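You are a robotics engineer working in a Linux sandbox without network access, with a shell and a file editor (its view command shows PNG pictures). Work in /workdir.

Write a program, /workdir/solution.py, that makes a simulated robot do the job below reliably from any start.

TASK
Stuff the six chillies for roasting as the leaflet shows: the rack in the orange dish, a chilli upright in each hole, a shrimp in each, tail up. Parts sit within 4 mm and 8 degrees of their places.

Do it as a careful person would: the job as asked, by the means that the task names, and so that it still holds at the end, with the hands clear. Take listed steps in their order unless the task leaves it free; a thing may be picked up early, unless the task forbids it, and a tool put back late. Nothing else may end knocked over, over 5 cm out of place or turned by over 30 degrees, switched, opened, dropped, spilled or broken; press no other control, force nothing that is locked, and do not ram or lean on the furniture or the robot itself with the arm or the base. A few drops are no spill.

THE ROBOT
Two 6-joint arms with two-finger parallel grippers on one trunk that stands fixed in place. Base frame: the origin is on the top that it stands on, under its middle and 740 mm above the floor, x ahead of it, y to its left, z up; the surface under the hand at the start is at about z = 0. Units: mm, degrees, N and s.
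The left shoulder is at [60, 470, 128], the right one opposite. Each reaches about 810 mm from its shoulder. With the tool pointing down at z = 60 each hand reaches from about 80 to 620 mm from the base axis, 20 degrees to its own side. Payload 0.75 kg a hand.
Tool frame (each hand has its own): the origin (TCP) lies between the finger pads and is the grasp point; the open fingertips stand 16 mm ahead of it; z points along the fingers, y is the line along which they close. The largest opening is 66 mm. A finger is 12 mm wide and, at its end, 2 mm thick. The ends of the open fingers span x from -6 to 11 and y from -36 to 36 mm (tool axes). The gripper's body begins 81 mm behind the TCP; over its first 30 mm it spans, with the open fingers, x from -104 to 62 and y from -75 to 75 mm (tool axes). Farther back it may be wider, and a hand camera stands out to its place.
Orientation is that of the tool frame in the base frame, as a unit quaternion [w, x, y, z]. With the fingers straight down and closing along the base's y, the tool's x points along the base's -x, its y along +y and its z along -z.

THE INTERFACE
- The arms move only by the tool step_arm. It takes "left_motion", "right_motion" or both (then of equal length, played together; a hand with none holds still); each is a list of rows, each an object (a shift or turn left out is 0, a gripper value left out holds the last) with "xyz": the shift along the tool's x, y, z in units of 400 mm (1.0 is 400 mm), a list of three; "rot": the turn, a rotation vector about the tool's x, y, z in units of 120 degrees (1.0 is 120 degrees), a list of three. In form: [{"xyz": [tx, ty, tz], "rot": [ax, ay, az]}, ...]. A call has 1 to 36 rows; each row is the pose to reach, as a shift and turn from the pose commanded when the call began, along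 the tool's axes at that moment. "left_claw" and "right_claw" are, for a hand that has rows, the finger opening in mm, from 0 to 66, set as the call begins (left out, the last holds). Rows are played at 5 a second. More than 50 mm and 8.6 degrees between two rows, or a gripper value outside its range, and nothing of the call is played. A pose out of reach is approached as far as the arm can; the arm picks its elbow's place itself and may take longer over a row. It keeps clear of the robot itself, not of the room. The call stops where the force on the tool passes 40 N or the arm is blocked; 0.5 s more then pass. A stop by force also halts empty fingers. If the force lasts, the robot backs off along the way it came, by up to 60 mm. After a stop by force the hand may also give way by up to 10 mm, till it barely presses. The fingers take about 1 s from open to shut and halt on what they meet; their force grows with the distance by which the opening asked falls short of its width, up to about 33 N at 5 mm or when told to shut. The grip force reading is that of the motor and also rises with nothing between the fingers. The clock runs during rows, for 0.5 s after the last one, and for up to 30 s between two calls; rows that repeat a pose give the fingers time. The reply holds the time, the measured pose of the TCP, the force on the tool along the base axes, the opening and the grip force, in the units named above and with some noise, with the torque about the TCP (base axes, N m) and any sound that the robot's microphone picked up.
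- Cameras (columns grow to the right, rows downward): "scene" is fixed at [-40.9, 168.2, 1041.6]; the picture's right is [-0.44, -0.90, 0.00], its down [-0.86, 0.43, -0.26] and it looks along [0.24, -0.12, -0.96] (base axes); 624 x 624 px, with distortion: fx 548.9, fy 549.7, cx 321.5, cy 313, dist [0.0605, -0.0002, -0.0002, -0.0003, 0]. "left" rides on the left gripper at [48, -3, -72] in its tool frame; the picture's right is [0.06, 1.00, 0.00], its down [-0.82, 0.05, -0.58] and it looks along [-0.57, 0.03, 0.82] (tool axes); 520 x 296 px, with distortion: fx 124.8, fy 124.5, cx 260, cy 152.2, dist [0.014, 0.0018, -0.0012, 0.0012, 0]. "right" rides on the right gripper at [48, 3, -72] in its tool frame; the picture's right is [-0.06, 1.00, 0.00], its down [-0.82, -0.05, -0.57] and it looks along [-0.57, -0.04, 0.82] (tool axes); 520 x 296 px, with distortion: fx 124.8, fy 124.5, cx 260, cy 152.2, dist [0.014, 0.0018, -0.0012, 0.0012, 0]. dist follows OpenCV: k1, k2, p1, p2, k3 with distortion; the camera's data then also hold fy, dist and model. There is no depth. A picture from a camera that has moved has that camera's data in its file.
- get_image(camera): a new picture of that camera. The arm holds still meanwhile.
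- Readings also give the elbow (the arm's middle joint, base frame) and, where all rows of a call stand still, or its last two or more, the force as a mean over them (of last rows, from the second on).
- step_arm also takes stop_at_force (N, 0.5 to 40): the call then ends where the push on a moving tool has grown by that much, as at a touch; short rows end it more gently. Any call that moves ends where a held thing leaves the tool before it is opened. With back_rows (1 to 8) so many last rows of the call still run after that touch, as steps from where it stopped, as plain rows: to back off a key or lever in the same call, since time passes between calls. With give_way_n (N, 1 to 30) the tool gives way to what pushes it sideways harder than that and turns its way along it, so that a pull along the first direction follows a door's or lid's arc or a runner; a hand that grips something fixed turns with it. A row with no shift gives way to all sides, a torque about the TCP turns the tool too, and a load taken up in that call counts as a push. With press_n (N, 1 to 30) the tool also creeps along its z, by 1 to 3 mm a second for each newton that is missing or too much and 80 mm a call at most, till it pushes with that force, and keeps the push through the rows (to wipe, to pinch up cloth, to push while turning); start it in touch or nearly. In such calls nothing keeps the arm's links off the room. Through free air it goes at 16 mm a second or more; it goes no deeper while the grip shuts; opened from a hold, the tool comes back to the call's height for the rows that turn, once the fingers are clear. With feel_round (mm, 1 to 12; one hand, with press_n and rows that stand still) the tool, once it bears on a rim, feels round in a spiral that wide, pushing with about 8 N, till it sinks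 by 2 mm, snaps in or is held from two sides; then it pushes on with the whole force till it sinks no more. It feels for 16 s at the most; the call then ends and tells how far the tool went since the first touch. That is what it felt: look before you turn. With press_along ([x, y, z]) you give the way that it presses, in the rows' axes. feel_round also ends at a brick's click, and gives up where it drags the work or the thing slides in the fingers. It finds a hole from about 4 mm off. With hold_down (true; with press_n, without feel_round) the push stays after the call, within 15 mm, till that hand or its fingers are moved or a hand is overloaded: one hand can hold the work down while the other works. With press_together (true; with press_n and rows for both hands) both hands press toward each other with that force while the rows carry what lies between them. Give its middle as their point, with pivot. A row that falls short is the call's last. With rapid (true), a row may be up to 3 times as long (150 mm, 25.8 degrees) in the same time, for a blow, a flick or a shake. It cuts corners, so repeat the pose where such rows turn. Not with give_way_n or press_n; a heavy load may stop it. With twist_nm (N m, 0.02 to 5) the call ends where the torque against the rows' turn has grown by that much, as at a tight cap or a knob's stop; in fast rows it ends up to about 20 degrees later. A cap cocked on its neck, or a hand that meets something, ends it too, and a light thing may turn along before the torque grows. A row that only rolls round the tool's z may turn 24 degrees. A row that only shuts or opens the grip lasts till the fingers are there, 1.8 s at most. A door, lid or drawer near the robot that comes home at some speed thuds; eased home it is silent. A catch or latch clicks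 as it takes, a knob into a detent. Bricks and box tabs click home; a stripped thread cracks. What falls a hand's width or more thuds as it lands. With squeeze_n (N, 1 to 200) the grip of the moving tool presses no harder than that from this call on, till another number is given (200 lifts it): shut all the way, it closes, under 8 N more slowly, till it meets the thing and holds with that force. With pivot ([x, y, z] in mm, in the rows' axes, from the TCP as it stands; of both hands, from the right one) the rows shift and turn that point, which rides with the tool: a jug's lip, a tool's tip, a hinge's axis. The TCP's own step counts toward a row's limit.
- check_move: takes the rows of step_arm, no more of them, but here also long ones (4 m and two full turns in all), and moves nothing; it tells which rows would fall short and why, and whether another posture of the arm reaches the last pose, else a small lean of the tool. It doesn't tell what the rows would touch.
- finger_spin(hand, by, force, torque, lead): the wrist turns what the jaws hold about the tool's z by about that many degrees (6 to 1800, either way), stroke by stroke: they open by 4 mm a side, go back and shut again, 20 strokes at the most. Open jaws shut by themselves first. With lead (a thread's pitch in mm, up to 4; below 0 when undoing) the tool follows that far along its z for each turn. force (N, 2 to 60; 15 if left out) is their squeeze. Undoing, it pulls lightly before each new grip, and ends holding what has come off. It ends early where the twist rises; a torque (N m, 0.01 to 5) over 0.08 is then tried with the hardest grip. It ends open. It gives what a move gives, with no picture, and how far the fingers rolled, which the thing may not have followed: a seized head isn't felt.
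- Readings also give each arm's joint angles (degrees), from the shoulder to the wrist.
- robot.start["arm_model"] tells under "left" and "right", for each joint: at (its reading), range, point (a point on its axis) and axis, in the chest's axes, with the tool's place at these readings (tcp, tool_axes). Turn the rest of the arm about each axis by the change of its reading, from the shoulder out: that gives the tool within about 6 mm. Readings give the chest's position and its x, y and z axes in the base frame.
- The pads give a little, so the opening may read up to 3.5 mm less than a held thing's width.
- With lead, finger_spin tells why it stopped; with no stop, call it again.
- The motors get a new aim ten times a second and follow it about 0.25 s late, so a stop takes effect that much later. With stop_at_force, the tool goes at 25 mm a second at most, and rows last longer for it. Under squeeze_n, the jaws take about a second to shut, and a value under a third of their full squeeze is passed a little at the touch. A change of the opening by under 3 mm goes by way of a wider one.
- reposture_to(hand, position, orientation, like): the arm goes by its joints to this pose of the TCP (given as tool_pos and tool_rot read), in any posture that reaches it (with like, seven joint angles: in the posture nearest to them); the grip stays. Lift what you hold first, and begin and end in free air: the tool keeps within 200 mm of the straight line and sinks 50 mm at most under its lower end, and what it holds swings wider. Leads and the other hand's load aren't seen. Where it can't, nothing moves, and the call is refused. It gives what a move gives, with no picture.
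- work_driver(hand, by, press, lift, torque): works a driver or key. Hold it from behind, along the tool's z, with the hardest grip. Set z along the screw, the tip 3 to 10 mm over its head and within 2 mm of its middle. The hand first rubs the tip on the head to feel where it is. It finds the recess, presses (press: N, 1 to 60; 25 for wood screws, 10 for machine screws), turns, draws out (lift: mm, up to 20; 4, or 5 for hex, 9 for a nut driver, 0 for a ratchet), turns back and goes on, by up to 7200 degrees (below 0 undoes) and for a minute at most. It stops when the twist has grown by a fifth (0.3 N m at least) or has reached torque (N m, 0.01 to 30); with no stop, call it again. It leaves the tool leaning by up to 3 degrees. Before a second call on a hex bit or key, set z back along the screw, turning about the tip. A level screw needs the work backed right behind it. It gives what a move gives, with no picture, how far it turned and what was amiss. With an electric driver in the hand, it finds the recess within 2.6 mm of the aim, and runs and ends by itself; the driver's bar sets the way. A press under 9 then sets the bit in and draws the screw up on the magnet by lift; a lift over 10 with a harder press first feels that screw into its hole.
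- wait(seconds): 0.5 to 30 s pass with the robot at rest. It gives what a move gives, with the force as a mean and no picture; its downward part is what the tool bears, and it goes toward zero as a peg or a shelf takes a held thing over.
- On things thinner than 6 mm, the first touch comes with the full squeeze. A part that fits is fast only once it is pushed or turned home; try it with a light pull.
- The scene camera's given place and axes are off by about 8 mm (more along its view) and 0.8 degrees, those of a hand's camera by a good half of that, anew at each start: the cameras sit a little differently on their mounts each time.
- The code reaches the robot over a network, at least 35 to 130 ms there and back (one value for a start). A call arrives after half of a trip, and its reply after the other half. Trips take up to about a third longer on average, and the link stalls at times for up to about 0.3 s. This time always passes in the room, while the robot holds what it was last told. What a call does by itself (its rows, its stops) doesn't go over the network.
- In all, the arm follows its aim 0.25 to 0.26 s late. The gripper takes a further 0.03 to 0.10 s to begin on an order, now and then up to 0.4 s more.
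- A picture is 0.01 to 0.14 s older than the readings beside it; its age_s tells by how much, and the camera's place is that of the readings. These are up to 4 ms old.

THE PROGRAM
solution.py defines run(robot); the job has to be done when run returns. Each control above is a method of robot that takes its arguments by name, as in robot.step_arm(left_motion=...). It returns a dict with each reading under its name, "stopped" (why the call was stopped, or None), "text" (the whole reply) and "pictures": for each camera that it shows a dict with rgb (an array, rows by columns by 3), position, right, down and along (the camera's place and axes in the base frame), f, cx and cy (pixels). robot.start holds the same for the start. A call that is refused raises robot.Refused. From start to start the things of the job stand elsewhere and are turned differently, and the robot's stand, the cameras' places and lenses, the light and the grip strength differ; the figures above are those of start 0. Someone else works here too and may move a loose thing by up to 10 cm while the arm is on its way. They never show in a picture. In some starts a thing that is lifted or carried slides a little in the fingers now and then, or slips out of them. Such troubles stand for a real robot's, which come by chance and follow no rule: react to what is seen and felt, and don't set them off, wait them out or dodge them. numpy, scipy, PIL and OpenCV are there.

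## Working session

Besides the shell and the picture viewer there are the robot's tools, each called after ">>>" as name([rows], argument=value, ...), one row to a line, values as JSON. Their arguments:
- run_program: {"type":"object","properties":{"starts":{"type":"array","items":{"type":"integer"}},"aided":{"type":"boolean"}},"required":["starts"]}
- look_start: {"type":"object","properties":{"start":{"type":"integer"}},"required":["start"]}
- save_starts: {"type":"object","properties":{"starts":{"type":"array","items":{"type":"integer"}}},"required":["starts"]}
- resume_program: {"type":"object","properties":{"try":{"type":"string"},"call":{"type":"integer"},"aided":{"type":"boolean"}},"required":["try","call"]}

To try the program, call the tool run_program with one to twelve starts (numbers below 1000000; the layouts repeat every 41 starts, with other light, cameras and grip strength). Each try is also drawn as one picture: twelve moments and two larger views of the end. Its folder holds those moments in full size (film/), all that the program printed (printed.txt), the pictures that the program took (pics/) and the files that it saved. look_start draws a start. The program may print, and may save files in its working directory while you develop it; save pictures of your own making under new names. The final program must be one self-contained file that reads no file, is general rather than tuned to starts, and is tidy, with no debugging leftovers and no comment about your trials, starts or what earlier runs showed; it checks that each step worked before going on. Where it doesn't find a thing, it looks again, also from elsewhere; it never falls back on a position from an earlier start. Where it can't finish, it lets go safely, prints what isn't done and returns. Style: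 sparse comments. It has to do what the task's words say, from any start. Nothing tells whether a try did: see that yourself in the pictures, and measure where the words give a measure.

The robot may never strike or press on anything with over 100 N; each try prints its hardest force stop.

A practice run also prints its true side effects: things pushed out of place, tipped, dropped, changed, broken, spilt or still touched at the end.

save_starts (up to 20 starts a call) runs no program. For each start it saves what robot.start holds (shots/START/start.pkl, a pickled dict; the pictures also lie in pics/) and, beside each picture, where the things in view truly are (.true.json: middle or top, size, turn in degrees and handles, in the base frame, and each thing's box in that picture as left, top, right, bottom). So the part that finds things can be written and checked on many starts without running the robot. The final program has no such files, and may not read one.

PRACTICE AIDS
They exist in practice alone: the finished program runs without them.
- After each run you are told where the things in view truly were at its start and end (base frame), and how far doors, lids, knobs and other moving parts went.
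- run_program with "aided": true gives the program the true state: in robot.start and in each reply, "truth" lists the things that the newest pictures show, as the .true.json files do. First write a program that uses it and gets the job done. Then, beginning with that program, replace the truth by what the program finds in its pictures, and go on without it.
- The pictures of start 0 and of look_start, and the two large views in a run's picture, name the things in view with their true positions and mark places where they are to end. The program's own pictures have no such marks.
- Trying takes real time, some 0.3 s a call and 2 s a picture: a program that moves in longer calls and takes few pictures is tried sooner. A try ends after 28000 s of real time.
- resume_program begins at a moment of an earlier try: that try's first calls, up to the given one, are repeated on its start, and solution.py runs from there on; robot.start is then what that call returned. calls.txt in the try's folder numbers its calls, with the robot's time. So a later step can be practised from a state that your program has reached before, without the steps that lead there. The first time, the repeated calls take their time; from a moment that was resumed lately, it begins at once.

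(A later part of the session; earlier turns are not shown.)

```bash
cd /workdir; cat src/kin.py src/arm.py
```

```text
from collections import namedtuple
from contextlib import suppress
from copy import copy
from dataclasses import dataclass
from functools import cached_property, partial
from itertools import chain, product

import cv2
import numpy as np
from scipy import ndimage
from scipy.spatial.distance import cdist
from scipy.spatial.transform import Rotation

UP = np.array([0.0, 0.0, 1.0])


# ---------------------------------------------------------------- geometry

def unit(v):
    v = np.asarray(v, float)
    return v / np.linalg.norm(v, axis=-1, keepdims=True)


def rot(vec_deg):
    return cv2.Rodrigues(np.radians(np.asarray(vec_deg, float)))[0]


def rotvec(R):
    return Rotation.from_matrix(R).as_rotvec(degrees=True)


def pose(R=None, p=(0, 0, 0)):
    T = np.eye(4)
    if R is not None:
        T[:3, :3] = R
    T[:3, 3] = p
    return T


def inv(T):
    return pose(T[:3, :3].T, -T[:3, :3].T @ T[:3, 3])


def apply(T, pts):
    return np.asarray(pts, float) @ T[:3, :3].T + T[:3, 3]


def shifted(T, d):
    return pose(T[:3, :3], T[:3, 3] + d)


def raised(T, mm):
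    return shifted(T, mm * UP)


def heading(deg):
    return np.array([np.cos(np.radians(deg)), np.sin(np.radians(deg)), 0.0])


def bearing(v):
    return float(np.degrees(np.arctan2(v[1], v[0])))


def wrap(deg, period=360.0):
    return (deg + period / 2) % period - period / 2


def angle(a, b):
    return float(np.degrees(np.arccos(np.clip(unit(a) @ unit(b), -1, 1))))


def flat_pose(x, y, yaw, z=0.0):
    return pose(rot([0, 0, yaw]), [x, y, z])


def tool_axes(head, lean):
    """Fingers down, the tool's x along `head`, the fingers swung toward it by `lean`."""
    return rot([0, 0, head]) @ rot([0, -lean, 0]) @ np.diag([1.0, -1.0, -1.0])


def blend(A, B, s):
    turn = rotvec(A[:3, :3].T @ B[:3, :3])
    return pose(A[:3, :3] @ rot(turn * s), A[:3, 3] + (B[:3, 3] - A[:3, 3]) * s)


def gap(A, B):
    return np.linalg.norm(A[:3, 3] - B[:3, 3]), np.linalg.norm(rotvec(A[:3, :3].T @ B[:3, :3]))


# -------------------------------------------------------------- kinematics

UPPER, FORE, HAND, KINK = 305.9, 300.0, 199.7, 11.31
LIMITS = np.array([[-175, 175], [-104, 70], [2, 178], [-175, 175], [-105, 126], [-175, 175]], float)
FLANGE = np.array([[0, 0, 1], [0, 1, 0], [-1, 0, 0]], float)


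class Chain:
    def __init__(self, side):
        s = 1.0 if side == "left" else -1.0
        self.shoulder = np.array([60.0, 470.0 * s, 128.0])
        self.signs = np.array([-s, 1, 1, -s, 1, -s])

    def frames(self, q):
        a = np.asarray(q, float) * self.signs
        R1 = rot([0, 0, a[0]])
        elbow = self.shoulder + R1 @ rot([0, a[1] + KINK, 0]) @ [0, 0, UPPER]
        R3 = R1 @ rot([0, a[1] + a[2] - 90, 0])
        wrist = elbow + R3[:, 0] * FORE
        R6 = R3 @ rot([a[3], 0, 0]) @ rot([0, a[4], 0]) @ rot([a[5], 0, 0])
        return elbow, wrist, pose(R6 @ FLANGE, wrist + R6[:, 0] * HAND)

    def forward(self, q):
        return self.frames(q)[2]

    def axes(self, q):
        """Each joint's axis and a point on it."""
        a = np.asarray(q, float) * self.signs
        elbow, wrist, T = self.frames(q)
        R1 = rot([0, 0, a[0]])
        R4 = R1 @ rot([0, a[1] + a[2] - 90, 0]) @ rot([a[3], 0, 0])
        ways = np.array([UP, R1[:, 1], R1[:, 1], R4[:, 0], R4[:, 1], T[:3, 2]]) * self.signs[:, None]
        return ways, np.array([self.shoulder, self.shoulder, elbow, wrist, wrist, wrist])

    def weight(self, q, load=0.0):
        """The torque on each joint, in N m, of the arm's own weight and of a load in kg."""
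        ways, points = self.axes(q)
        elbow, wrist, T = self.frames(q)
        places = np.array([(self.shoulder + elbow) / 2, (elbow + wrist) / 2, wrist, apply(T, [-10, 0, -115]), apply(T, [4, 0, 15])])
        carried = np.array([0.8, 0.35, 0.45, 0.75, load]) * (np.arange(6)[:, None] <= [1, 2, 2, 5, 5])
        lever = np.einsum("jm,jmk->jk", carried, places[None] - points[:, None])
        return (lever[:, 0] * ways[:, 1] - lever[:, 1] * ways[:, 0]) * 0.0098

    def nearest(self, T, q):
        """The joint angles near q that give this pose."""
        q = np.array(q, float)
        for _ in range(3):
            ways, points = self.axes(q)
            now = self.forward(q)
            J = np.vstack([np.radians(np.cross(ways, now[:3, 3] - points)).T, 3 * ways.T])
            miss = np.r_[T[:3, 3] - now[:3, 3], 3 * rotvec(T[:3, :3] @ now[:3, :3].T)]
            q += np.linalg.solve(J.T @ J + 0.01 * np.eye(6), J.T @ miss)
        return q

    def solve(self, T):
        w = T[:3, 3] - T[:3, 2] * HAND - self.shoulder
        d = np.linalg.norm(w)
        if not 120 < d < UPPER + FORE - 8:
            return None
        bend = np.degrees(np.arccos((d * d - UPPER ** 2 - FORE ** 2) / (2 * UPPER * FORE)))
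        inner = np.degrees(np.arccos((d * d + UPPER ** 2 - FORE ** 2) / (2 * d * UPPER)))
        a = [bearing(w), np.degrees(np.arccos(w[2] / d)) - inner - KINK, bend + KINK]
        M = (rot([0, 0, a[0]]) @ rot([0, a[1] + a[2] - 90, 0])).T @ T[:3, :3] @ FLANGE.T
        wrist = np.degrees([np.arctan2(M[1, 0], -M[2, 0]), np.arccos(np.clip(M[0, 0], -1, 1)), np.arctan2(M[0, 1], M[0, 2])])
        return np.r_[a, wrist] * self.signs if wrist[1] > 8 else None


# -------------------------------------------------------------------- arms

ROW_MM, ROW_DEG = 42.0, 7.5


class Lag:
    """How far each joint rests from its command: sag and friction, learnt on the way."""

    def __init__(self):
        self.gain = np.array([[0, 0, 0.15, 0], [0, -0.13, 0.25, 0.08], [0, -0.13, 0.22, 0.07],
                              [0, -0.7, 0.15, 0], [0, -0.5, 0.18, 0], [0, 0, 0.22, 0]], float)
        spread = np.array([[0.2, 0, 0.08, 0], [0.3, 0.05, 0.15, 0.03], [0.3, 0.05, 0.15, 0.03],
                           [0.3, 0.4, 0.08, 0], [0.3, 0.4, 0.08, 0], [0.3, 0, 0.1, 0]])
        self.cov = np.array([np.diag(s ** 2) for s in spread])

    @staticmethod
    def terms(load, way):
        return np.stack([np.ones(6), load, way, way * np.abs(load)], 1)

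    def predict(self, load, way):
        return (self.terms(load, way) * self.gain).sum(1)

    def learn(self, load, way, seen, moved):
        f = self.terms(load, way)
        self.cov[:, 0, 0] += 0.04 ** 2
        stuck = (seen - self.predict(load, way)) * way > 0
        for j in np.flatnonzero(moved | stuck):
            k = self.cov[j] @ f[j] / (f[j] @ self.cov[j] @ f[j] + 0.15 ** 2)
            self.gain[j] += k * np.clip(seen[j] - f[j] @ self.gain[j], -0.8, 0.8)
            self.cov[j] -= np.outer(k, f[j] @ self.cov[j])


MOUNTS = {"left": pose(rot([-28.08, -26.41, 83.61]), [47.5, -2.85, -71.05]),
          "right": pose(rot([-26.85, -28.52, 90.22]), [47.45, 2.75, -71.75])}

# What the readings don't know: joint zeros, the foot's place and tilt, flex, the camera's seat.
ZEROS, FOOT, TILT, FLEX, SEAT = slice(0, 6), slice(6, 9), slice(9, 11), slice(11, 15), slice(15, 21)
ERROR_SPREAD = np.array([1.5, 1, 1, 4, 1.5, 3.5, 3, 3, 1.2, 0.4, 0.4, 0.04, 0.06, 0.35, 0.35, 0.3, 0.3, 0.3, 3, 3, 6])


def twist(x):
    return pose(rot(x[:3]), x[3:6])


def turn_columns(C, ways, points):
    """The camera's motion, in its own axes, per degree of turn about these lines."""
    return np.vstack([(ways @ C[:3, :3]).T, np.radians(np.cross(ways, C[:3, 3] - points) @ C[:3, :3]).T])


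def shift_columns(C):
    return np.vstack([np.zeros((3, 3)), C[:3, :3].T])


class Arm:
    """Joint angles are the motors' readings; poses are true ones, as far as `error` is known."""

    def __init__(self, robot, side):
        self.robot, self.side, self.chain = robot, side, Chain(side)
        self.error = np.zeros(21)
        self.lag = Lag()
        self.held, self.load = None, 0.0
        self.take(robot.start)
        self.forget_command()

    def take(self, reply):
        side = self.side
        self.reply = reply
        read = pose(Rotation.from_quat(np.roll(reply[side + "_tool_rot"], -1)).as_matrix(), reply[side + "_tool_pos"])
        self.q = self.chain.nearest(read, np.delete(reply[side + "_joint angles"], 2))
        self.opening, self.squeeze = reply[side + "_opening"], reply[side + "_finger_force"]
        self.force = np.array(reply[side + "_force"])

    def forget_command(self):
        self.way = np.zeros(6)
        self.command = self.chain.forward(self.q + self.lag.predict(self.chain.weight(self.q, self.load), self.way))

    def foot(self, error):
        R, ground = rot(np.r_[error[TILT], 0]), self.chain.shoulder * [1, 1, 0]
        return pose(R, ground + error[FOOT] - R @ ground)

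    def bent(self, q, error):
        return q + error[ZEROS] + np.r_[0, error[FLEX], 0] * self.chain.weight(q)

    def tool(self, q, error=None):
        error = self.error if error is None else error
        return self.foot(error) @ self.chain.forward(self.bent(q, error))

    @property
    def T(self):
        return self.tool(self.q)

    @property
    def mount(self):
        return MOUNTS[self.side] @ twist(self.error[SEAT])

    def camera(self, q, error):
        """The camera's pose, and how it moves with each entry of `error`."""
        C = self.tool(q, error) @ MOUNTS[self.side] @ twist(error[SEAT])
        F = self.foot(error)
        ways, points = self.chain.axes(self.bent(q, error))
        joints = turn_columns(C, ways @ F[:3, :3].T, apply(F, points))
        tilt = turn_columns(C, np.eye(3)[:2], self.chain.shoulder * [1, 1, 0])
        return C, np.hstack([joints, shift_columns(C), tilt, (joints * self.chain.weight(q))[:, 1:5], np.eye(6)])

    def solve(self, T, margin=6.0):
        """Readings that give this pose, with the wrist bent the usual way; None if there are none."""
        q = self.chain.solve(inv(self.foot(self.error)) @ T)
        if q is None:
            return None
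        q = 2 * q - self.bent(q, self.error)
        return q if np.all(q > LIMITS[:, 0] + margin) and np.all(q < LIMITS[:, 1] - margin) else None

    def play(self, poses, **options):
        rows = []
        for P in poses:
            D = inv(self.command) @ P
            rows.append({"xyz": (D[:3, 3] / 400).tolist(), "rot": (rotvec(D[:3, :3]) / 120).tolist()})
        self.take(self.robot.step_arm(**{self.side + "_motion": rows}, **options))
        self.command = poses[-1]
        if self.reply["stopped"]:
            self.forget_command()
        return not self.reply["stopped"]

    def follow(self, path, free=True, rest=1, **options):
        """Go through these joint angles, leading each joint by its lag. False if the arm was stopped."""
        begin, last, way = self.q, self.q, self.way
        before, poses = self.chain.nearest(self.command, self.q), []
        for q in path:
            going = np.abs(q - last) > 0.06
            way, last = np.where(going, np.sign(q - last), way), np.where(going, q, last)
            aim = q + self.lag.predict(self.chain.weight(q, self.load), way)
            if len(path) == 1 and np.abs(q - begin).max() < 2:
                onward = np.where(way == self.way, before + 1.2 * (q - begin), aim)
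                aim = np.where(going, onward, before)
            poses += self.rows_between(before, aim)
            before = aim
        poses += poses[-1:] * rest
        for i in range(0, len(poses), 36):
            if not self.play(poses[i:i + 36], **options):
                return False
        self.way = way
        if free:
            self.lag.learn(self.chain.weight(self.q, self.load), way, before - self.q, (self.q - begin) * way > 0.1)
        return True

    def rows_between(self, a, b):
        n = max(1, int(np.ceil(np.abs(b - a).max() / 9)))
        while True:
            poses = [self.chain.forward(a + (b - a) * i / n) for i in range(n + 1)]
            worst = np.max([np.divide(gap(A, B), (ROW_MM, ROW_DEG)) for A, B in zip(poses, poses[1:])])
            if worst <= 1:
                return poses[1:]
            n = max(n + 1, int(n * worst))

    def line(self, T, step=15.0, start=None):
        """Joint angles along a straight line to T; None if a part of it is out of reach."""
        start = self.T if start is None else start
        mm, deg = gap(start, T)
        n = int(max(1, np.ceil(mm / step), np.ceil(deg / 6)))
        path = [self.solve(blend(start, T, (i + 1) / n), 1.0) for i in range(n)]
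        return None if any(q is None for q in path) else path

    def adjust(self, move, point, first_joint, weights=1.0, **options):
        """Shift a point of the tool and turn the tool a little, by the joints from this one on."""
        ways, points = self.chain.axes(self.q)
        J = np.vstack([np.radians(np.cross(ways, apply(self.T, point) - points)).T, ways.T]) * (np.arange(6) >= first_joint)
        weighted = J.T * weights
        return self.follow([self.q + np.linalg.solve(weighted @ J + 0.05 * np.eye(6), weighted @ move)], **options)

    def creep(self, shift, point):
        """A small level shift by the wrist, which sticks least."""
        return self.adjust(np.r_[shift, 0, 0, 0], point, 3, [1, 1, 0, 0.2, 0.2, 1], free=False)

    def settle(self, T, within=1.5, point=(0, 0, 0)):
        """Close in on a pose, judged at a point of the tool."""
        for slack in (1, 1.1, 1.3, 1.6, 2):
            miss = np.r_[apply(T, point) - apply(self.T, point), rotvec(T[:3, :3] @ self.T[:3, :3].T)]
            mm, deg = np.linalg.norm(miss.reshape(2, 3), axis=1)
            rough = abs(miss[2]) > slack * max(within, 1.3) or deg > slack * 1.5
            if not rough and np.linalg.norm(miss[:2]) < slack * within or mm > 2.5 and self.force @ unit(miss[:3]) < -12:
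                break
            coarse = mm > 4 or deg > 1.5
            if not (self.adjust(miss, point, 0 if coarse else 2) if rough or coarse else self.creep(miss[:3], point)):
                return False
        return True

    def grip(self, opening, squeeze=200, rows=4):
        self.play([self.command] * rows, squeeze_n=squeeze, **{self.side + "_claw": opening})
        return self.opening
```

```bash
cd /workdir; sed -n 312,430p src/job.py
```

```text
                    if case not in ends:
                        ends[case] = self.best_stop(arm, self.room_for(), food, hole, grip, hold, hold.drops[:2]).score
                    yield Plan(score + ends[case] - hold.cost - abs(key[2] - 33) / 4 - 4 * (arm in self.parked), arm, None, grip, hold)

    def plan_fetch(self, food, hole):
        """The best part to fetch; failing that, one to lift with a steeper hand and lay down better."""
        plans, ends, hold = [], {}, food.sides[0]
        for part in self.lying(food):
            around = self.room_for(part)
            urge = 200 * (self.ground(*part.centre[:2])[0] == "rack")
            plans += [plan._replace(score=plan.score + urge, part=part) for plan in self.fetches(food, part.T, around, hole, ends)]
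            for arm, (key, grip) in product(self.arms, side_grips(hold, part.T, (0, 10, 20, 30)).items()):
                score = ease(arm, around, [part.T @ grip, raised(part.T, HOVER) @ grip], hold.opening)
                plans.append(Plan(score + urge - 80 - key[2] / 3 - np.linalg.norm(part.centre - arm.chain.shoulder) / 50, arm, part, grip, hold))
        return best(plans, f"pick up a {food.name}")

    def plan_rest(self, arm, hole):
        """A free spot on the board from which the held part can be fetched."""
        part, board = arm.held, self.world.spot(arm.held.kind.board)
        food, room, grip = part.kind, self.room_for(), inv(part.local)
        options, ends = [], {}
        for x, y, yaw, rest in product(range(-80, 81, 40), range(-80, 81, 40), range(0, 360, 30), range(len(food.rests))):
            T = food.lying(*apply(board, [x, y, 0])[:2], yaw, rest, BOARD)
            if (T @ grip)[2, 2] < -0.5 and room.gaps(placed(raised(T, 12), food.balls)).min() > 8:
                options.append((ease(arm, room, [raised(T, 2) @ grip, raised(T, HOVER) @ grip], part.hold.opening), len(options), T))
        plans = []
        for score, _, T in sorted(options, reverse=True)[:150]:
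            if score > -np.inf:
                onward = max((plan.score for plan in self.fetches(food, T, room, hole, ends)), default=-np.inf)
                plans.append(Plan(score + max(onward, -200) - gap(T, part.T)[1] / 30, arm, part, grip, T))
        return best(plans, f"lay the {food.name} down").how

    def plan_regrip(self, part, ways):
        """How to grip a standing part from above for one of these ways, each with its cost and the poses that it takes."""
        room, hold, plans = self.room_for(part), part.kind.top, []
        for arm, (lean, grip) in product(self.arms, top_grips(hold)):
            start = ease(arm, room, [part.T @ grip, raised(part.T, HOVER) @ grip], hold.opening) - abs(lean) / 3 - 4 * (arm in self.parked)
            for cost, way, poses in ways if start > -np.inf else []:
                plans.append(Plan(start + ease(arm, room, [T @ grip for T in poses], hold.release) - cost, arm, part, grip, way))
        return best(plans, f"grip the {part.kind.name} from above")

    def turns(self, part):
        """The ways to turn a standing shrimp's tail outward, or at a cost halfway, while its head stays in the chilli."""
        hole, spin = part.hole, self.spin(part)
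        others = self.room_for(part, self.standing(CHILLI, hole))
        for start, lift in product((spin, spin - 360 * np.sign(spin)), (5, 16, 28)):
            for end in (0, spin / 2) if start == spin and abs(spin) > 40 else (0,):
                poses = [raised(self.nest(hole, s), lift) for s in np.linspace(start, end, int(abs(start - end) / 8) + 2)]
                free = min(others.gaps(placed(T, SHRIMP.balls[3:])).min() for T in poses)
                last = [] if end else [self.tipping(hole, [-9, 0])]
                if free > 1:
                    yield lift / 3 + abs(start) / 30 + 2 * max(7 - free, 0) + 60 * bool(end), (poses, end), [part.T, *poses, *last, self.nest(hole, end)]

    # Handling chillies and shrimps

    def fetch(self, food, hole):
        self.search(food)
        if not self.lying(food):
            self.recall(food)
            raise Setback(f"no {food.name} is left to fetch")
        _, arm, part, grip, hold = self.plan_fetch(food, hole)
        known = self.count(food)

        def refresh(view):
            self.review(view, food, part)
            if part not in self.parts or self.count(food) < known:
                raise Setback(f"a {food.name} isn't where it was")

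        self.close_on(arm, part, grip, hold, refresh)
        self.reach(arm, raised(arm.T, HOVER), 16)
        self.measure_held(self.look(arm))

    def lay_down(self, arm, hole):
        part, T = arm.held, self.plan_rest(arm, hole)
        self.travel(arm, arm.solve(raised(T, HOVER) @ inv(part.local), 1.0))
        self.measure_held(self.look(arm))
        self.reach(arm, raised(T, 20) @ inv(part.local), within=2.0)
        self.reach(arm, raised(T, 2) @ inv(part.local), 6, 1.5)
        self.let_go(arm, part.kind.board).put(T)
        self.withdraw(arm, 20)

    def deliver(self, arm, hole):
        """Stand the held part in the rack, or lay it down where this grip won't do."""
        part = arm.held
        self.confirm(arm, "rack")
        stop = self.best_stop(arm, self.room_for(), part.kind, hole, inv(part.local), part.hold, part.hold.drops)
        if stop.score == -np.inf or not self.stand(arm, *stop[1:]):
            self.lay_down(arm, hole)

    def stand(self, arm, hole, spin, drop):
        """Let the held part down into its place, unless it has slid. False if it can't be seen how it sits."""
        part, before = arm.held, arm.held.local

        def tool(height):
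            return raised(self.berth(part.kind, hole, spin), height) @ inv(part.local)

        if not self.study_held(arm, [tool(HOVER + rise) for rise in (6, 36, 66)]) and part.hold is not part.kind.top:
            return False
        if gap(arm.T, tool(HOVER + 6))[0] > 12:
            self.travel(arm, arm.solve(tool(HOVER + 6), 1.0))
            self.look(arm)
        if "rack" not in self.doubted and gap(before, part.local)[0] < 5:
            for height, step, within in ((HOVER, 12, 1.5), (drop + 14, 8, 1.2), (drop, 5, 1.2)):
                self.reach(arm, tool(height), step, within, part.local[:3, 3])
            self.release(arm, hole, spin)
        return True

    def place(self, part, hole, spin=0.0):
        """Note a part as standing in a hole, till a look tells better."""
        part.put(self.berth(part.kind, hole, spin * (part.kind is SHRIMP)), self.carrier("rack"))
        part.hole = hole
        self.unchecked.add(hole)

    def release(self, arm, hole, spin=0.0):
        self.place(self.let_go(arm, "rack"), hole, spin)
        self.world.loosen("rack", 0.6, 0.3)
        self.withdraw(arm)

    def lose(self, arm):
```

```bash
cd /workdir; cat src/bench.py
```

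```text
# ------------------------------------------------------------------- bench

# Views for the left arm, mirrored for the right: target, distance, the tool's heading, and the way and angle of the slant.
TOUR = [((260, 290), 370, 180, 0, 0), ((230, 30), 320, 180, -90, 12), ((400, 20), 290, 180, 0, 20), ((280, 130), 330, -90, -90, 15),
        ((280, 300), 290, 90, 0, 20), ((290, 40), 250, 135, -60, 30), ((270, 290), 270, -135, -90, 25), ((300, 0), 230, -120, -30, 25)]
FLATS = ("shrimp board", "dish", "rack", "chilli board")
OPEN, LEAFLET_BAR = 66, 0.55


class Setback(Exception):
    """A step went wrong; it may be tried again."""


class Bench:
    """What is known of the things on the top, and the ways to move among them and look at them."""

    def __init__(self, robot):
        self.robot = robot
        self.arms = [Arm(robot, "right"), Arm(robot, "left")]
        self.world = World(self.arms)
        self.parts, self.parked, self.doubted = [], set(), set()
        self.leaflet, self.leaflet_score = flat_pose(460, 0, -90), LEAFLET_BAR
        self.charted, self.seated, self.fallen, self.views = False, False, False, {}

    def carrier(self, name):
        return partial(self.world.spot, name) if name else pose

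    def lying(self, food):
        return [part for part in self.parts if part.kind is food and part.hole is None and all(part is not arm.held for arm in self.arms)]

    def standing(self, food, hole):
        return next((part for part in self.parts if part.kind is food and part.hole == hole), None)

    def count(self, food):
        return sum(part.kind is food for part in self.parts)

    def nearer_arm(self, point):
        return min(self.arms, key=lambda arm: np.linalg.norm(arm.chain.shoulder - point))

    def room(self, mover, skip=()):
        room = Room()
        room.posts += [(0, 0, radius, top) for radius, top in ((62, 50), (48, 130), (32, 1100))]
        room.box(self.leaflet @ pose(rot([-20, 0, 0])), [-350, -8, -50], [350, 200, 290])
        for arm in self.arms:
            room.posts += [(*arm.chain.shoulder[:2], radius, top) for radius, top in ((116, 84), (76, 190))]
            if arm is not mover and arm not in skip:
                room.add(arm_balls(arm, arm.q, np.vstack([HAND_BALLS, [[0, 0, -35, 55]]])))
        frames = [(name, self.world.spot(name)) for name in self.world.known if name not in skip]
        if self.seated and "dish" not in skip:
            frames.append(("dish", shifted(self.world.spot("rack"), -FLOOR * UP)))
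        for part in self.parts:
            if part.kind is RACK and part not in skip:
                frames.append(("rack", part.T))
            elif part not in skip:
                room.add(placed(part.T, part.kind.balls))
        for name, T in frames:
            for low, high in BOXES[name]:
                room.box(T, low, high)
        return room

    def free_space(self, arm, skip=()):
        """The room to keep clear of; while things are unaccounted for, it takes in all that may stand on the top."""
        room = self.room(arm, (arm.held, *skip))
        if not self.charted:
            room.box(pose(), [100, -600, 0], [520, 600, 110 if any(part.hole is not None for part in self.parts) else 80])
        return room

    @staticmethod
    def balls(arm):
        hand = hand_balls(arm.opening)
        return hand if arm.held is None else np.vstack([hand, placed(arm.held.local, arm.held.kind.balls)])

    # Moving

    def check(self, arm, went):
        part = arm.held
        if part is not None and not (part.hold.width[0] < arm.opening < part.hold.width[1] and arm.squeeze > 3):
            self.lose(arm)
            raise Setback(f"the {part.kind.name} left the fingers")
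        if not went:
            raise Setback(f"the {arm.side} arm was stopped: {arm.reply['stopped']}")

    def lose(self, arm):
        part, arm.held, arm.load = arm.held, None, 0.0
        self.parts.remove(part)
        self.fallen = part.kind is RACK
        arm.grip(part.hold.release)

    def travel(self, arm, q):
        route = None if q is None else find_route(arm, self.free_space(arm), q, self.balls(arm))
        if route is None:
            raise Setback(f"the {arm.side} arm has no clear way")
        self.parked.discard(arm)
        self.check(arm, arm.follow(route, rest=2))

    def reach(self, arm, T, step=12.0, within=None, point=(0, 0, 0), **options):
        path = arm.line(T, step)
        if path is None:
            raise Setback(f"the {arm.side} arm doesn't reach")
        self.check(arm, arm.follow(path, **options))
        if within:
            self.check(arm, arm.settle(T, within, point))
        return apply(arm.T, point) - apply(T, point)

    def park(self, arm):
        if arm not in self.parked:
            self.travel(arm, arm.solve(pose(tool_axes(180, 0), [300, arm.chain.shoulder[1], 220])))
            self.parked.add(arm)

    def other(self, arm):
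        return self.arms[arm is self.arms[0]]

    def make_way(self, arm):
        if self.other(arm).held is None:
            self.park(self.other(arm))

    def open_wide(self, arm):
        if arm.held is None and arm.opening < OPEN - 3:
            arm.grip(OPEN, rows=2)

    # Looking

    def look(self, arm):
        view = View(arm, self.robot.get_image(camera=arm.side)["pictures"][arm.side])
        if not self.charted and arm.opening > OPEN - 3:
            self.world.seat_camera(view)
        view.shown, missed = self.world.absorb(view, lambda name: self.room(arm, [name]))
        self.doubted = (self.doubted | missed) - view.shown
        self.views[arm] = view
        return view

    def prospect(self, arm, q, name):
        """How much of a flat thing's outline, lengthwise and across, a picture from q would show."""
        now, arm.q = arm.q, q
        room = self.room(arm, [name])
        edges = self.world.in_sight(self.views[arm], name, arm.camera(q, arm.error)[0], self.world.x, lambda name: room)
        arm.q = now
        lengthwise = np.sum(np.abs(edges[:, 1, 0]) > 0.7)
        return np.sqrt(lengthwise * (len(edges) - lengthwise))

    def peer(self, arm, name, options, tries=2):
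        """Look for a partly hidden thing from the best of these postures, till it shows where it was thought."""
        room, balls = self.free_space(arm), self.balls(arm)
        options = [q for q in options if q is not None and strain(q) < 3 and clearance(arm, room, q, balls) > 25]
        options.sort(key=lambda q: np.abs(q - arm.q).sum() / 25 - min(self.prospect(arm, q, name), 35))
        for q in options[:tries]:
            self.travel(arm, q)
            view = self.look(arm)
            if name in view.shown:
                return view
        return None

    def glance(self, arm, target, *wish):
        self.make_way(arm)
        self.open_wide(arm)
        q = gaze(arm, self.free_space(arm), self.balls(arm), np.asarray(target, float), *wish)
        if q is None:
            return None
        self.travel(arm, q)
        return self.look(arm)

    def tour(self, arm, shift=0.0):
        side = np.sign(arm.chain.shoulder[1])
        for (x, y), distance, head, toward, slant in TOUR:
            view = self.glance(arm, (x - shift / 2, side * (y + shift), 0), distance, side * head, side * toward, slant)
            if view is not None:
                yield view

    def admit(self, view, name):
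        """Look for a flat thing in a picture. Of its two like ways round, it gets the one nearer to what it had."""
        world, before = self.world, self.world.x[SPOTS[name]][2]

        def guesses(lift):
            return [(x, y, before + wrap(yaw - before, 180)) for score, x, y, yaw in flat_guesses(view, name, lift)[:3] if score > 0.36]

        places = guesses(world.stance[name][2, 3])
        if name == "rack" and self.fallen:
            # It may have come down on the dish's rim or on a board's edge.
            starts = [flat_pose(*place, lift) for lift in (0, 13, 26) for place in guesses(lift)]
            fits = [self.measure(RACK, T, raised(T, DECK), [8, 5, 3, 5, 5, 6], [view], [name]) for T in starts]
            fits = [found for found in fits if found.quality > 0.7 and found.count > 90]
            if not fits:
                return False
            place, world.stance[name] = split(max(fits, key=lambda found: found.quality).T)
            places = [place]
            if max(gap(world.stance[name], pose())) < 2.5:
                world.stance[name] = pose()
        found = world.admit(view, name, places, lambda name: self.room(view.arm, [name]))
        if found:
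            self.doubted.discard(name)
        return found

    def survey(self):
        """Find the flat things, and from them how each arm differs from its readings."""
        world = self.world
        for arm in self.arms:
            before = world.x.copy(), world.P.copy(), set(world.known)
            for shift in (0, 50, -50):
                agreed = 0
                for view in self.tour(arm, shift):
                    agreed += min(len(view.shown), 2)
                    for name in FLATS:
                        if name not in world.known and (world.known or name == FLATS[0] or shift):
                            self.admit(view, name)
                    if "rack" in world.known:
                        for score, *place in leaflet_guesses(view, world.x[SPOTS["rack"]][0] + 50):
                            if score > self.leaflet_score:
                                self.leaflet, self.leaflet_score = flat_pose(*place), score
                if agreed >= 7 and not self.doubted:
                    break
                world.keep(before[0].copy(), before[1].copy())
                world.known, self.doubted = set(before[2]), set()
            else:
                raise Setback(f"the {arm.side} hand's pictures don't agree with each other")
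        self.doubted.clear()
        self.locate(*(name for name in FLATS if name not in world.known))
        if self.leaflet_score == LEAFLET_BAR:
            self.leaflet[0, 3] = 15 + max(apply(world.spot(name), EDGES[name][:, 0])[:, 0].max() for name in FLATS)
        self.charted = True

    def locate(self, *names):
        """Find these flat things anew: first near where they were, then anywhere."""
        world, charted = self.world, self.charted
        missing = [name for name in FLATS if name in names]
        world.known -= set(missing)
        self.charted = False
        lookers = [self.other(arm) if arm.held.kind is RACK else arm for arm in self.arms if arm.held is not None]
        try:
            while missing:
                last = world.spot(missing[0])[:3, 3]
                arms = lookers or sorted(self.arms, key=lambda arm: arm is not self.nearer_arm(last))
                near = (self.glance(arms[0], last, 300, head) for head in (180, 130, -130) if last.any())
                for view in chain(filter(None, near), *(self.tour(arm, shift) for shift in (0, 60) for arm in arms)):
                    missing = [name for name in missing if not self.admit(view, name)]
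                    if not missing:
                        return
                raise Setback("not found: " + ", ".join(missing))
        finally:
            self.charted = charted

    def confirm(self, arm, *names):
        """Make sure that these flat things stand where they were thought."""
        unsure = [name for name in names if name in self.doubted or name not in self.world.known]
        if unsure and all(name in self.world.known for name in unsure):
            view = self.glance(arm, self.world.spot(unsure[0])[:3, 3], 240, 180)
            unsure = [name for name in unsure if view is None or name not in view.shown]
        if unsure:
            self.locate(*unsure)

    def ground(self, x, y):
        """What a thing at this spot lies on, and how high that is."""
        for name, height in (("rack", DECK), ("dish", FLOOR), ("chilli board", BOARD), ("shrimp board", BOARD)):
            T = self.world.spot(name)
            if name in self.world.known and np.all(np.abs(apply(inv(T), [x, y, 0])[:2]) < BOXES[name][0][1][:2]):
                return name, T[2, 3] + height
        return None, 0.0

    def measure(self, kind, guess, pivot, spread, views, skip):
        hides = self.room(views[0].arm, skip).hides
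        return fit(kind, guess, pivot, spread, [(view, hides) for view in views])

    def measure_lying(self, food, T, view, skip, wide=1.0):
        return self.measure(food, T, pose(None, food.centre(T)), [1, 1, 5 * wide, 3.5 * wide, 3.5 * wide, 0.7], [view], skip)

    def in_full_view(self, view, food, T, skip, within):
        eye, pts = view.C[:3, 3], apply(T, food.shape.centres)
        distance = np.linalg.norm(eye - food.centre(T))
        seen = view.clear(view.pixels(pts), 6) & ~self.room(view.arm, skip).hides(eye, pts)
        return seen.mean() > 0.8 and distance < within and eye[2] - food.centre(T)[2] > 0.6 * distance

    def review(self, view, food, wanted=None):
        """Bring the list of lying parts up to date with a picture."""
        for part in self.lying(food):
            if part is wanted or self.in_full_view(view, food, part.T, [part], 240):
                found = self.measure_lying(food, part.T, view, [part])
                if found.quality > food.bar and found.count > 20:
                    part.put(found.T)
                elif part is wanted or found.quality < food.bar - 0.15:
                    self.parts.remove(part)
        for level in (0.7 * BOARD, FLOOR + DECK):
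            for _, x, y, yaw, rest in food.guesses(view, level) if self.count(food) < 6 else []:
                name, ground = self.ground(x, y)
                T = food.lying(x, y, yaw, rest, ground)
                if abs(ground - level) < 10 and self.count(food) < 6 and self.is_new(food, T) and self.in_full_view(view, food, T, [], 330):
                    tries = [self.measure_lying(food, food.lying(x, y, yaw + turn, rest, ground), view, [], 1.6) for turn in food.turns]
                    found = max(tries, key=lambda found: found.quality)
                    if found.quality > food.bar and self.is_new(food, found.T):
                        self.parts.append(Part(food, self.carrier(name), found.T))

    def is_new(self, food, T):
        room = Room()
        for part in self.parts:
            room.add(placed(part.T, part.kind.balls))
        return np.median(room.gaps(placed(T, food.balls * [1, 1, 1, 0]))) > 2

    def search(self, food):
        """Look till all six are accounted for: on their board, round the dish, and then everywhere."""
        board, dish = self.world.spot(food.board), self.world.spot("rack" if self.seated else "dish")
        spots = [board[:3, 3] + [x, y, 0] for x, y in ((-70, 0), (-100, 70), (-100, -70), (10, 70), (10, -70), (50, 0))]
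        spots += [(board[:3, 3] + dish[:3, 3]) / 2] + [apply(dish, [x, y, 0]) for x, y in ((0, 0), (0, 110), (0, -110), (140, 0), (-140, 0))]
        spots += sorted((np.array([x, y, 0.0]) for x in (150, 290, 430) for y in range(-560, 561, 160)),
                        key=lambda spot: np.linalg.norm(spot - board[:3, 3]))
        for k, spot in enumerate(spots):
            if self.count(food) == 6:
                return
            view = self.glance(self.nearer_arm(spot + 0.3 * board[:3, 3]), spot, 210, 180 + 25 * ((k + 1) % 3 - 1))
            if view is not None:
                self.review(view, food)
```

```bash
cd /workdir; cat src/shapes.py src/food.py
```

```text
# ------------------------------------------------------------------ shapes

LENGTH, WAIST, MOUTH, BORE = 72.0, 28.0, 16.0, 13.7


class Shape:
    """Rings strung along a line in the x-z plane; `radii` lie in that plane and `widths` across it."""

    def __init__(self, x, z, radii, widths):
        self.centres, self.radii = np.c_[x, 0 * x, z], radii
        self.stretch = np.c_[np.ones(len(x)), widths / radii, np.ones(len(x))]
        step = np.gradient(self.centres, axis=0)
        self.along, self.slope = unit(step), np.gradient(np.maximum(radii, widths)) / np.linalg.norm(step, axis=1)
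        self.balls = np.c_[self.centres, np.maximum(radii, widths)][1:-1:3]

    def flanks(self, eye):
        """Where lines of sight graze the body: points with outward normals, and their rings."""
        d = (eye - self.centres) / self.stretch
        ahead = (d * self.along).sum(1)
        across = d - ahead[:, None] * self.along + 1e-9
        c = (self.radii + self.slope * ahead) / np.linalg.norm(across, axis=1)
        u, s = unit(across), np.sqrt(np.maximum(1 - c * c, 0))
        out = []
        for side in (1, -1):
            radial = c[:, None] * u + side * s[:, None] * np.cross(self.along, u)
            normal = unit((radial - self.slope[:, None] * self.along) / self.stretch)
            out.append(np.stack([self.centres + self.radii[:, None] * radial * self.stretch, normal], 1)[s > 0.3])
        return np.vstack(out), np.tile(np.flatnonzero(s > 0.3), 2)

    def ring(self, k, n, radius=None):
        a = 2 * np.pi * (np.arange(n) + 0.5) / n
        radial = np.cos(a)[:, None] * np.cross([0, 1, 0], self.along[k]) + np.sin(a)[:, None] * [0, 1, 0]
        return np.stack([self.centres[k] + (radius or self.radii[k]) * radial * self.stretch[k], unit(radial / self.stretch[k])], 1)

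    def end(self, k, n, eye):
        """The part of an end's rim that lies on the outline."""
        ring, out = self.ring(k, n), self.along[k] * (1 if k else -1)
        sight = unit(eye - ring[:, 0])
        side, facing = ((ring[:, 1] - self.slope[k] * self.along[k]) * sight).sum(1), sight @ out
        normal = unit(np.abs(facing)[:, None] * ring[:, 1] + np.abs(side)[:, None] * out + 1e-9)
        return np.stack([ring[:, 0], normal], 1)[side * facing < 0]

    @staticmethod
    def edges(surface, eye):
        return np.stack([surface[:, 0], unit(np.cross(eye - surface[:, 0], surface[:, 1]))], 1)


class Pod(Shape):
    def __init__(self):
        z = np.linspace(1, LENGTH, 22)
        radii = np.interp(z, (0, 3.5, 10, 20, 30, 45, 60, LENGTH), (1.1, 3.1, 6.4, 9.3, 12.2, 14.9, 16.9, MOUTH))
        super().__init__(0 * z, z, radii, radii)
        self.balls = np.vstack([self.balls[:-1], np.c_[self.ring(-1, 8, MOUTH - 3)[:, 0] - [0, 0, 4], np.full(8, 4.5)]])

    def outline(self, eye):
        """Edges as points and directions, and which of them border the mouth's bright rim."""
        edges = self.edges(np.vstack([self.flanks(eye)[0], self.end(0, 8, eye), self.end(-1, 28, eye)]), eye)
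        is_open = unit(eye - self.centres[-1])[2] > 0.25
        if is_open:
            edges = np.vstack([edges[edges[:, 0, 2] < LENGTH - 1], circle(self.centres[-1], BORE, 30) * [[1], [-1]]])
        return edges, (edges[:, 0, 2] > LENGTH - 1) & is_open


def find_mouth(view, seat):
    """Where a seated chilli's mouth lies in its seat's frame, by the bright ring of the cut; None if there is no such ring."""
    x, y = stencil_grid(8, 0.25)
    mouths, ways = np.c_[x.ravel(), y.ravel()], circle([0, 0, 0], 1, 40)[:, 0, :2]

    def ring(radius):
        z = LENGTH - mouths @ ways.T * radius / (LENGTH - WAIST)
        return sample(view.lemon, view.pixels(apply(seat, np.dstack([mouths[:, None] + radius * ways, z]))))

    inner, middle, outer = (ring((BORE + MOUTH) / 2 + mm) for mm in (-2.45, 0, 2.45))
    score = np.sqrt(np.maximum(middle - inner, 0) * np.maximum(middle - outer, 0)).mean(axis=1)
    return np.average(mouths, 0, np.maximum(score - 0.9 * score.max(), 0)) if score.max() > 2 else None


def walled_in(eye, pts):
    """Which points in a chilli's frame don't show through its mouth."""
    depth = LENGTH - pts[:, 2:]
    passing = pts + (eye - pts) * depth / (eye[2] - pts[:, 2:])
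    return (depth[:, 0] > 0) & (np.hypot(passing[:, 0], passing[:, 1]) > BORE - 2.5)


class Curl(Shape):
    root, tip = 26, 1.1

    def __init__(self, straight=36.0, bend=24.3):
        s = np.linspace(0.9, 93.1, 33)
        a = np.clip((s - straight) / bend, 0, np.pi / 2)
        rest = s - straight - a * bend
        x, z = bend * (1 - np.cos(a)) + rest * np.sin(a), straight + bend * np.sin(a) + rest * np.cos(a)
        knots, s, body = (0, 5, 14, 25, 37, 50, 62, 73, 82, 94), np.linspace(0, 94, 33), (6, 7.9, 8.6, 8.6, 8.2, 7, 5.7)
        super().__init__(x, z, np.interp(s, knots, [*body, 3.9, 3.2, 2]), np.interp(s, knots, [*body, 4.2, 5.3, 6]))

    def outline(self, eye):
        """Edges as points and directions, and which of them border the red tail."""
        (flanks, rings), head = self.flanks(eye), self.end(0, 8, eye)
        sight, ahead = unit(eye - self.centres[self.root]), self.along[-1]
        edges, red = self.edges(np.vstack([flanks, head]), eye), np.r_[rings > self.root, np.zeros(len(head), bool)]
        if abs(sight @ ahead) < 0.85:
            across = unit(np.cross(sight, ahead))
            band = self.ring(self.root, 16)
            band = band[band[:, 1] @ unit(sight - (sight @ ahead) * ahead) > 0.5]
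            band = np.stack([band[:, 0] - 1.2 * ahead, np.cross(ahead, band[:, 1])], 1)
            fan = np.array([[self.centres[-1] + self.tip * ahead + [0, y, 0], [0, np.sign(across[1]), 0] if abs(across[1]) > 0.4 else across] for y in np.linspace(-4, 4, 6)])
            edges, red = np.vstack([edges, band, fan]), np.r_[red, np.ones(len(band) + len(fan), bool)]
        seen = ~shaded(eye, edges[:, 0], np.c_[self.centres, self.radii - 1.5][:self.root - 2], both_ways=True)
        return edges[seen], red[seen]


Fit = namedtuple("Fit", "T count quality")


def fit(kind, guess, pivot, spread, sights, search=True, filled=True):
    """Lay a thing's outline on pictures, turning and shifting it about the frame `pivot` within `spread`.

    `sights` pairs each view with a test for hidden points; `filled` also counts the colour inside the outline."""
    colour = kind.colour if filled else None
    spread, local, z = np.asarray(spread, float), inv(pivot) @ guess, np.zeros(6)

    def traces(z):
        T = pivot @ twist(z * spread) @ local
        for view, hidden in sights:
            edges, rim = kind.outline(apply(inv(T), view.C[:3, 3]))
            pts, px, normal = view.trace(edges, inv(view.C) @ T)
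            ok = view.clear(px, 2) & (pts[:, 2] > 0.4 * np.linalg.norm(pts, axis=1)) & ~hidden(view.C[:3, 3], apply(T, edges[:, 0]))
            if ok.any():
                yield view, edges[ok], rim[ok], pts[ok], px[ok], normal[ok]

    def filling(view, rim, pts, px, normal):
        if colour is None:
            return 0.0
        inward = normal * view.focal[0] / pts[:, 2:]
        contrast = sum(np.sign(mm) * sample(view.likeness[colour], px + mm * inward) for mm in (-5, -2, 2, 5))
        return 0.5 * contrast[..., ~rim].sum(-1) * len(rim) / max(np.sum(~rim), 20)

    def score(Z):
        turns = Rotation.from_rotvec(Z[:, :3] * spread[:3], degrees=True).as_matrix().transpose(0, 2, 1)
        total = np.zeros(len(Z))
        for view, edges, rim, pts, _, normal in seen:
            px = view.pixels(apply(pivot, apply(local, edges[:, 0]) @ turns + (Z[:, 3:] * spread[3:])[:, None]))
            strength = view.edge_strength(px, normal)
            if kind.tone == "flush" and rim.any():
                inner, outer = (sample(view.flush, px[:, rim] + way * normal[rim]) for way in (1.5, -1.5))
                strength[:, rim] = np.clip((inner - outer) / 0.25, 0, 1.5)
            total += strength.sum(1) + filling(view, rim, pts, px, normal)
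        return total / 2

    if search:
        seen = list(traces(z))
        z = best_of_draws(score, 1.3 * np.eye(6), rounds=5, draws=200)
    for reach in (3, 3, 2, 2, 1.5):
        H, g, count, merit = np.eye(6), -z, 0, 0.0
        centre = apply(pivot, z[3:] * spread[3:])
        for view, _, rim, pts, px, normal in traces(z):
            offset, contrast = np.where(rim, find_edges(getattr(view, kind.tone), px, normal, reach), find_edges(view.soft, px, normal, reach))
            moves = np.c_[turn_columns(view.C, pivot[:3, :3].T, centre), shift_columns(view.C) @ pivot[:3, :3]]
            slopes = view.slopes(pts, normal)
            J = -slopes @ moves * spread
            weight = (contrast > 0.07) / (1 + (4 * offset / reach) ** 2)
            H, g, count = H + J.T @ (J * weight[:, None]), g + J.T @ (weight * offset), count + len(px)
            met = np.sum((contrast > 0.07) & (np.abs(offset) < np.maximum(0.9, 0.6 * np.linalg.norm(slopes[:, 3:], axis=1))))
            share = 0 if colour is None else min(np.sum(~rim) / 20, 1)
            merit += (1 - share / 2) * met + 0.7 * filling(view, rim, pts, px, normal)
        z = z + np.linalg.solve(H, g)
    return Fit(pivot @ twist(z * spread) @ local, count, merit / max(count, 1))


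# ------------------------------------------------------------------- parts

FLOOR = 4.0


@dataclass(eq=False)
class Hold:
    """A way to grip: where on the part, and how far in from the fingertips."""
    frame: np.ndarray
    depth: float
    opening: float
    width: tuple
    release: float
    squeeze: float
    drops: tuple
    leans: tuple
    aside: float = 0.0
    cost: float = 0.0


class Rack:
    name, colour, tone, mass = "rack", None, "glow", 0.35
    top = Hold(pose(None, [0, 0, DECK]), 12, 48, (22, 36), 42, 200, (0,), range(-30, 31, 5))
    balls = np.array([[x, y, z, 4] for x in np.linspace(-90, 90, 7) for y in (-55, 0, 55) for z in (4, 38)], float)

    @staticmethod
    def outline(eye):
        return EDGES["rack"], np.zeros(len(EDGES["rack"]), bool)


class Tab:
    """An end of the rack, by which it can be slid with the chillies in it."""
    name, mass, balls = "rack", 0.0, np.array([[0.0, 0, 60, 1]])
    top = Hold(pose(None, [0, 0, 58]), 5, 54, (34, 46), 52, 15, (0,), range(-30, 31, 10))


class Handle:
    """The nearer of the dish's two handles: all that shows well of it once the rack is in."""
    colour, tone = "orange", "redness"

    @staticmethod
    def outline(eye):
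        return HANDLE * [np.sign(eye[0]), np.sign(eye[0]), 1], np.ones(len(HANDLE), bool)


class Food:
    mass = 0.02

    def __init__(self):
        self.balls, self.outline, self.board = self.shape.balls, self.shape.outline, self.name + " board"

    def seat(self, hole):
        """Its place in the rack's frame, with its x pointing outward."""
        x, y, _ = HOLES[hole]
        return flat_pose(x, y, 90 * np.sign(y), self.level)

    def lying(self, x, y, yaw, rest, ground):
        turn, height = self.rests[rest]
        R = rot([0, 0, yaw]) @ rot(turn)
        return pose(R, [x, y, ground + height] - R @ self.middle)

    def centre(self, T):
        return apply(T, self.middle)

    def guesses(self, view, ground, cell=2.0):
        """Where such things seem to lie, as (score, x, y, yaw, rest), best first."""
        found, (x, y) = [], stencil_grid(56, cell)
        low, high = view.C[:2, 3] - 300, view.C[:2, 3] + 300
        for rest in range(len(self.rests)):
            T = self.lying(0, 0, 0, rest, 0)
            centres = apply(T, self.shape.centres)
            out = np.hypot(x[..., None] - centres[:, 0], y[..., None] - centres[:, 1]) - self.shape.radii
            stencils = self.stencils(out.min(axis=2) < 0, np.abs(out.min(axis=2) - 6) < 4, out.argmin(axis=2))
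            edges = self.outline(apply(inv(T), 400 * UP))[0] @ T[:3, :3].T + [T[:3, 3], [0, 0, 0]]
            hits = view.scan(stencils, edges, ground + self.rests[rest][1], cell, range(0, 360, 10), low, high, 30)
            found += [(*hit, rest) for hit in hits if hit[0] > 0.3]
        return sorted(found, reverse=True)[:12]


class Chilli(Food):
    """Its frame has the tip for its origin and z toward the mouth."""
    name, shape, colour, tone, bar, standing_bar = "chilli", Pod(), "yellow", "glow", 0.62, 0.55
    middle, rests, level, turns = (0, 0, 44), [([0, 81, 0], 14.3)], 0.0, (0, 180)
    sides = (Hold(pose(None, [0, 0, 60]), 7, 52, (27, 38), 43, 15, (3,), range(20, 46, 5)),
             Hold(pose(None, [0, 0, 68]), 3, 18, (1, 10), 14, 15, (3,), (45, 50, 55), aside=13, cost=40))
    top = Hold(pose(None, [0, 0, 62]), 5, 46, (27, 38), 43, 12, (1.5,), range(-30, 31, 10))

    @staticmethod
    def stencils(inside, outside, ring):
        return {"yellow": balanced(inside, outside)}


class Shrimp(Food):
    """Its frame has the head's end for its origin, z along the straight part and x toward the tail."""
    name, shape, colour, tone, bar, standing_bar = "shrimp", Curl(), None, "flush", 0.7, 0.63
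    middle, rests, level, turns = (18, 0, 32), [([-92, 0, 0], 8.3), ([92, 0, 0], 8.3)], 33.5, (0,)
    sides = (Hold(pose(rot([0, 6, 0]), [0, 0, 37]), 3, 36, (10, 21), 28, 12, (9, 12, 15, 18, 21), range(25, 46, 5)),)
    top = Hold(pose(None, [5, 0, 50]), 6, 32, (9, 21), 30, 15, (2,), range(-30, 31, 10))

    @staticmethod
    def stencils(inside, outside, ring):
        body, tail = inside & (ring <= 25), inside & (ring > 25)
        return {"flesh": balanced(body, outside, 0.65), "red": balanced(tail, body, 0.35)}


RACK, TAB, CHILLI, SHRIMP = Rack(), Tab(), Chilli(), Shrimp()


class Part:
    """Its pose is kept against what carries it: a board, the rack, a hand or the top itself."""

    def __init__(self, kind, carrier, T):
        self.kind, self.hole, self.hold = kind, None, None
        self.put(T, carrier)

    def put(self, T, carrier=None):
        self.carrier = carrier or self.carrier
        self.local = inv(self.carrier()) @ T

    @property
    def T(self):
        return self.carrier() @ self.local

    @property
    def centre(self):
        return self.kind.centre(self.T)
```

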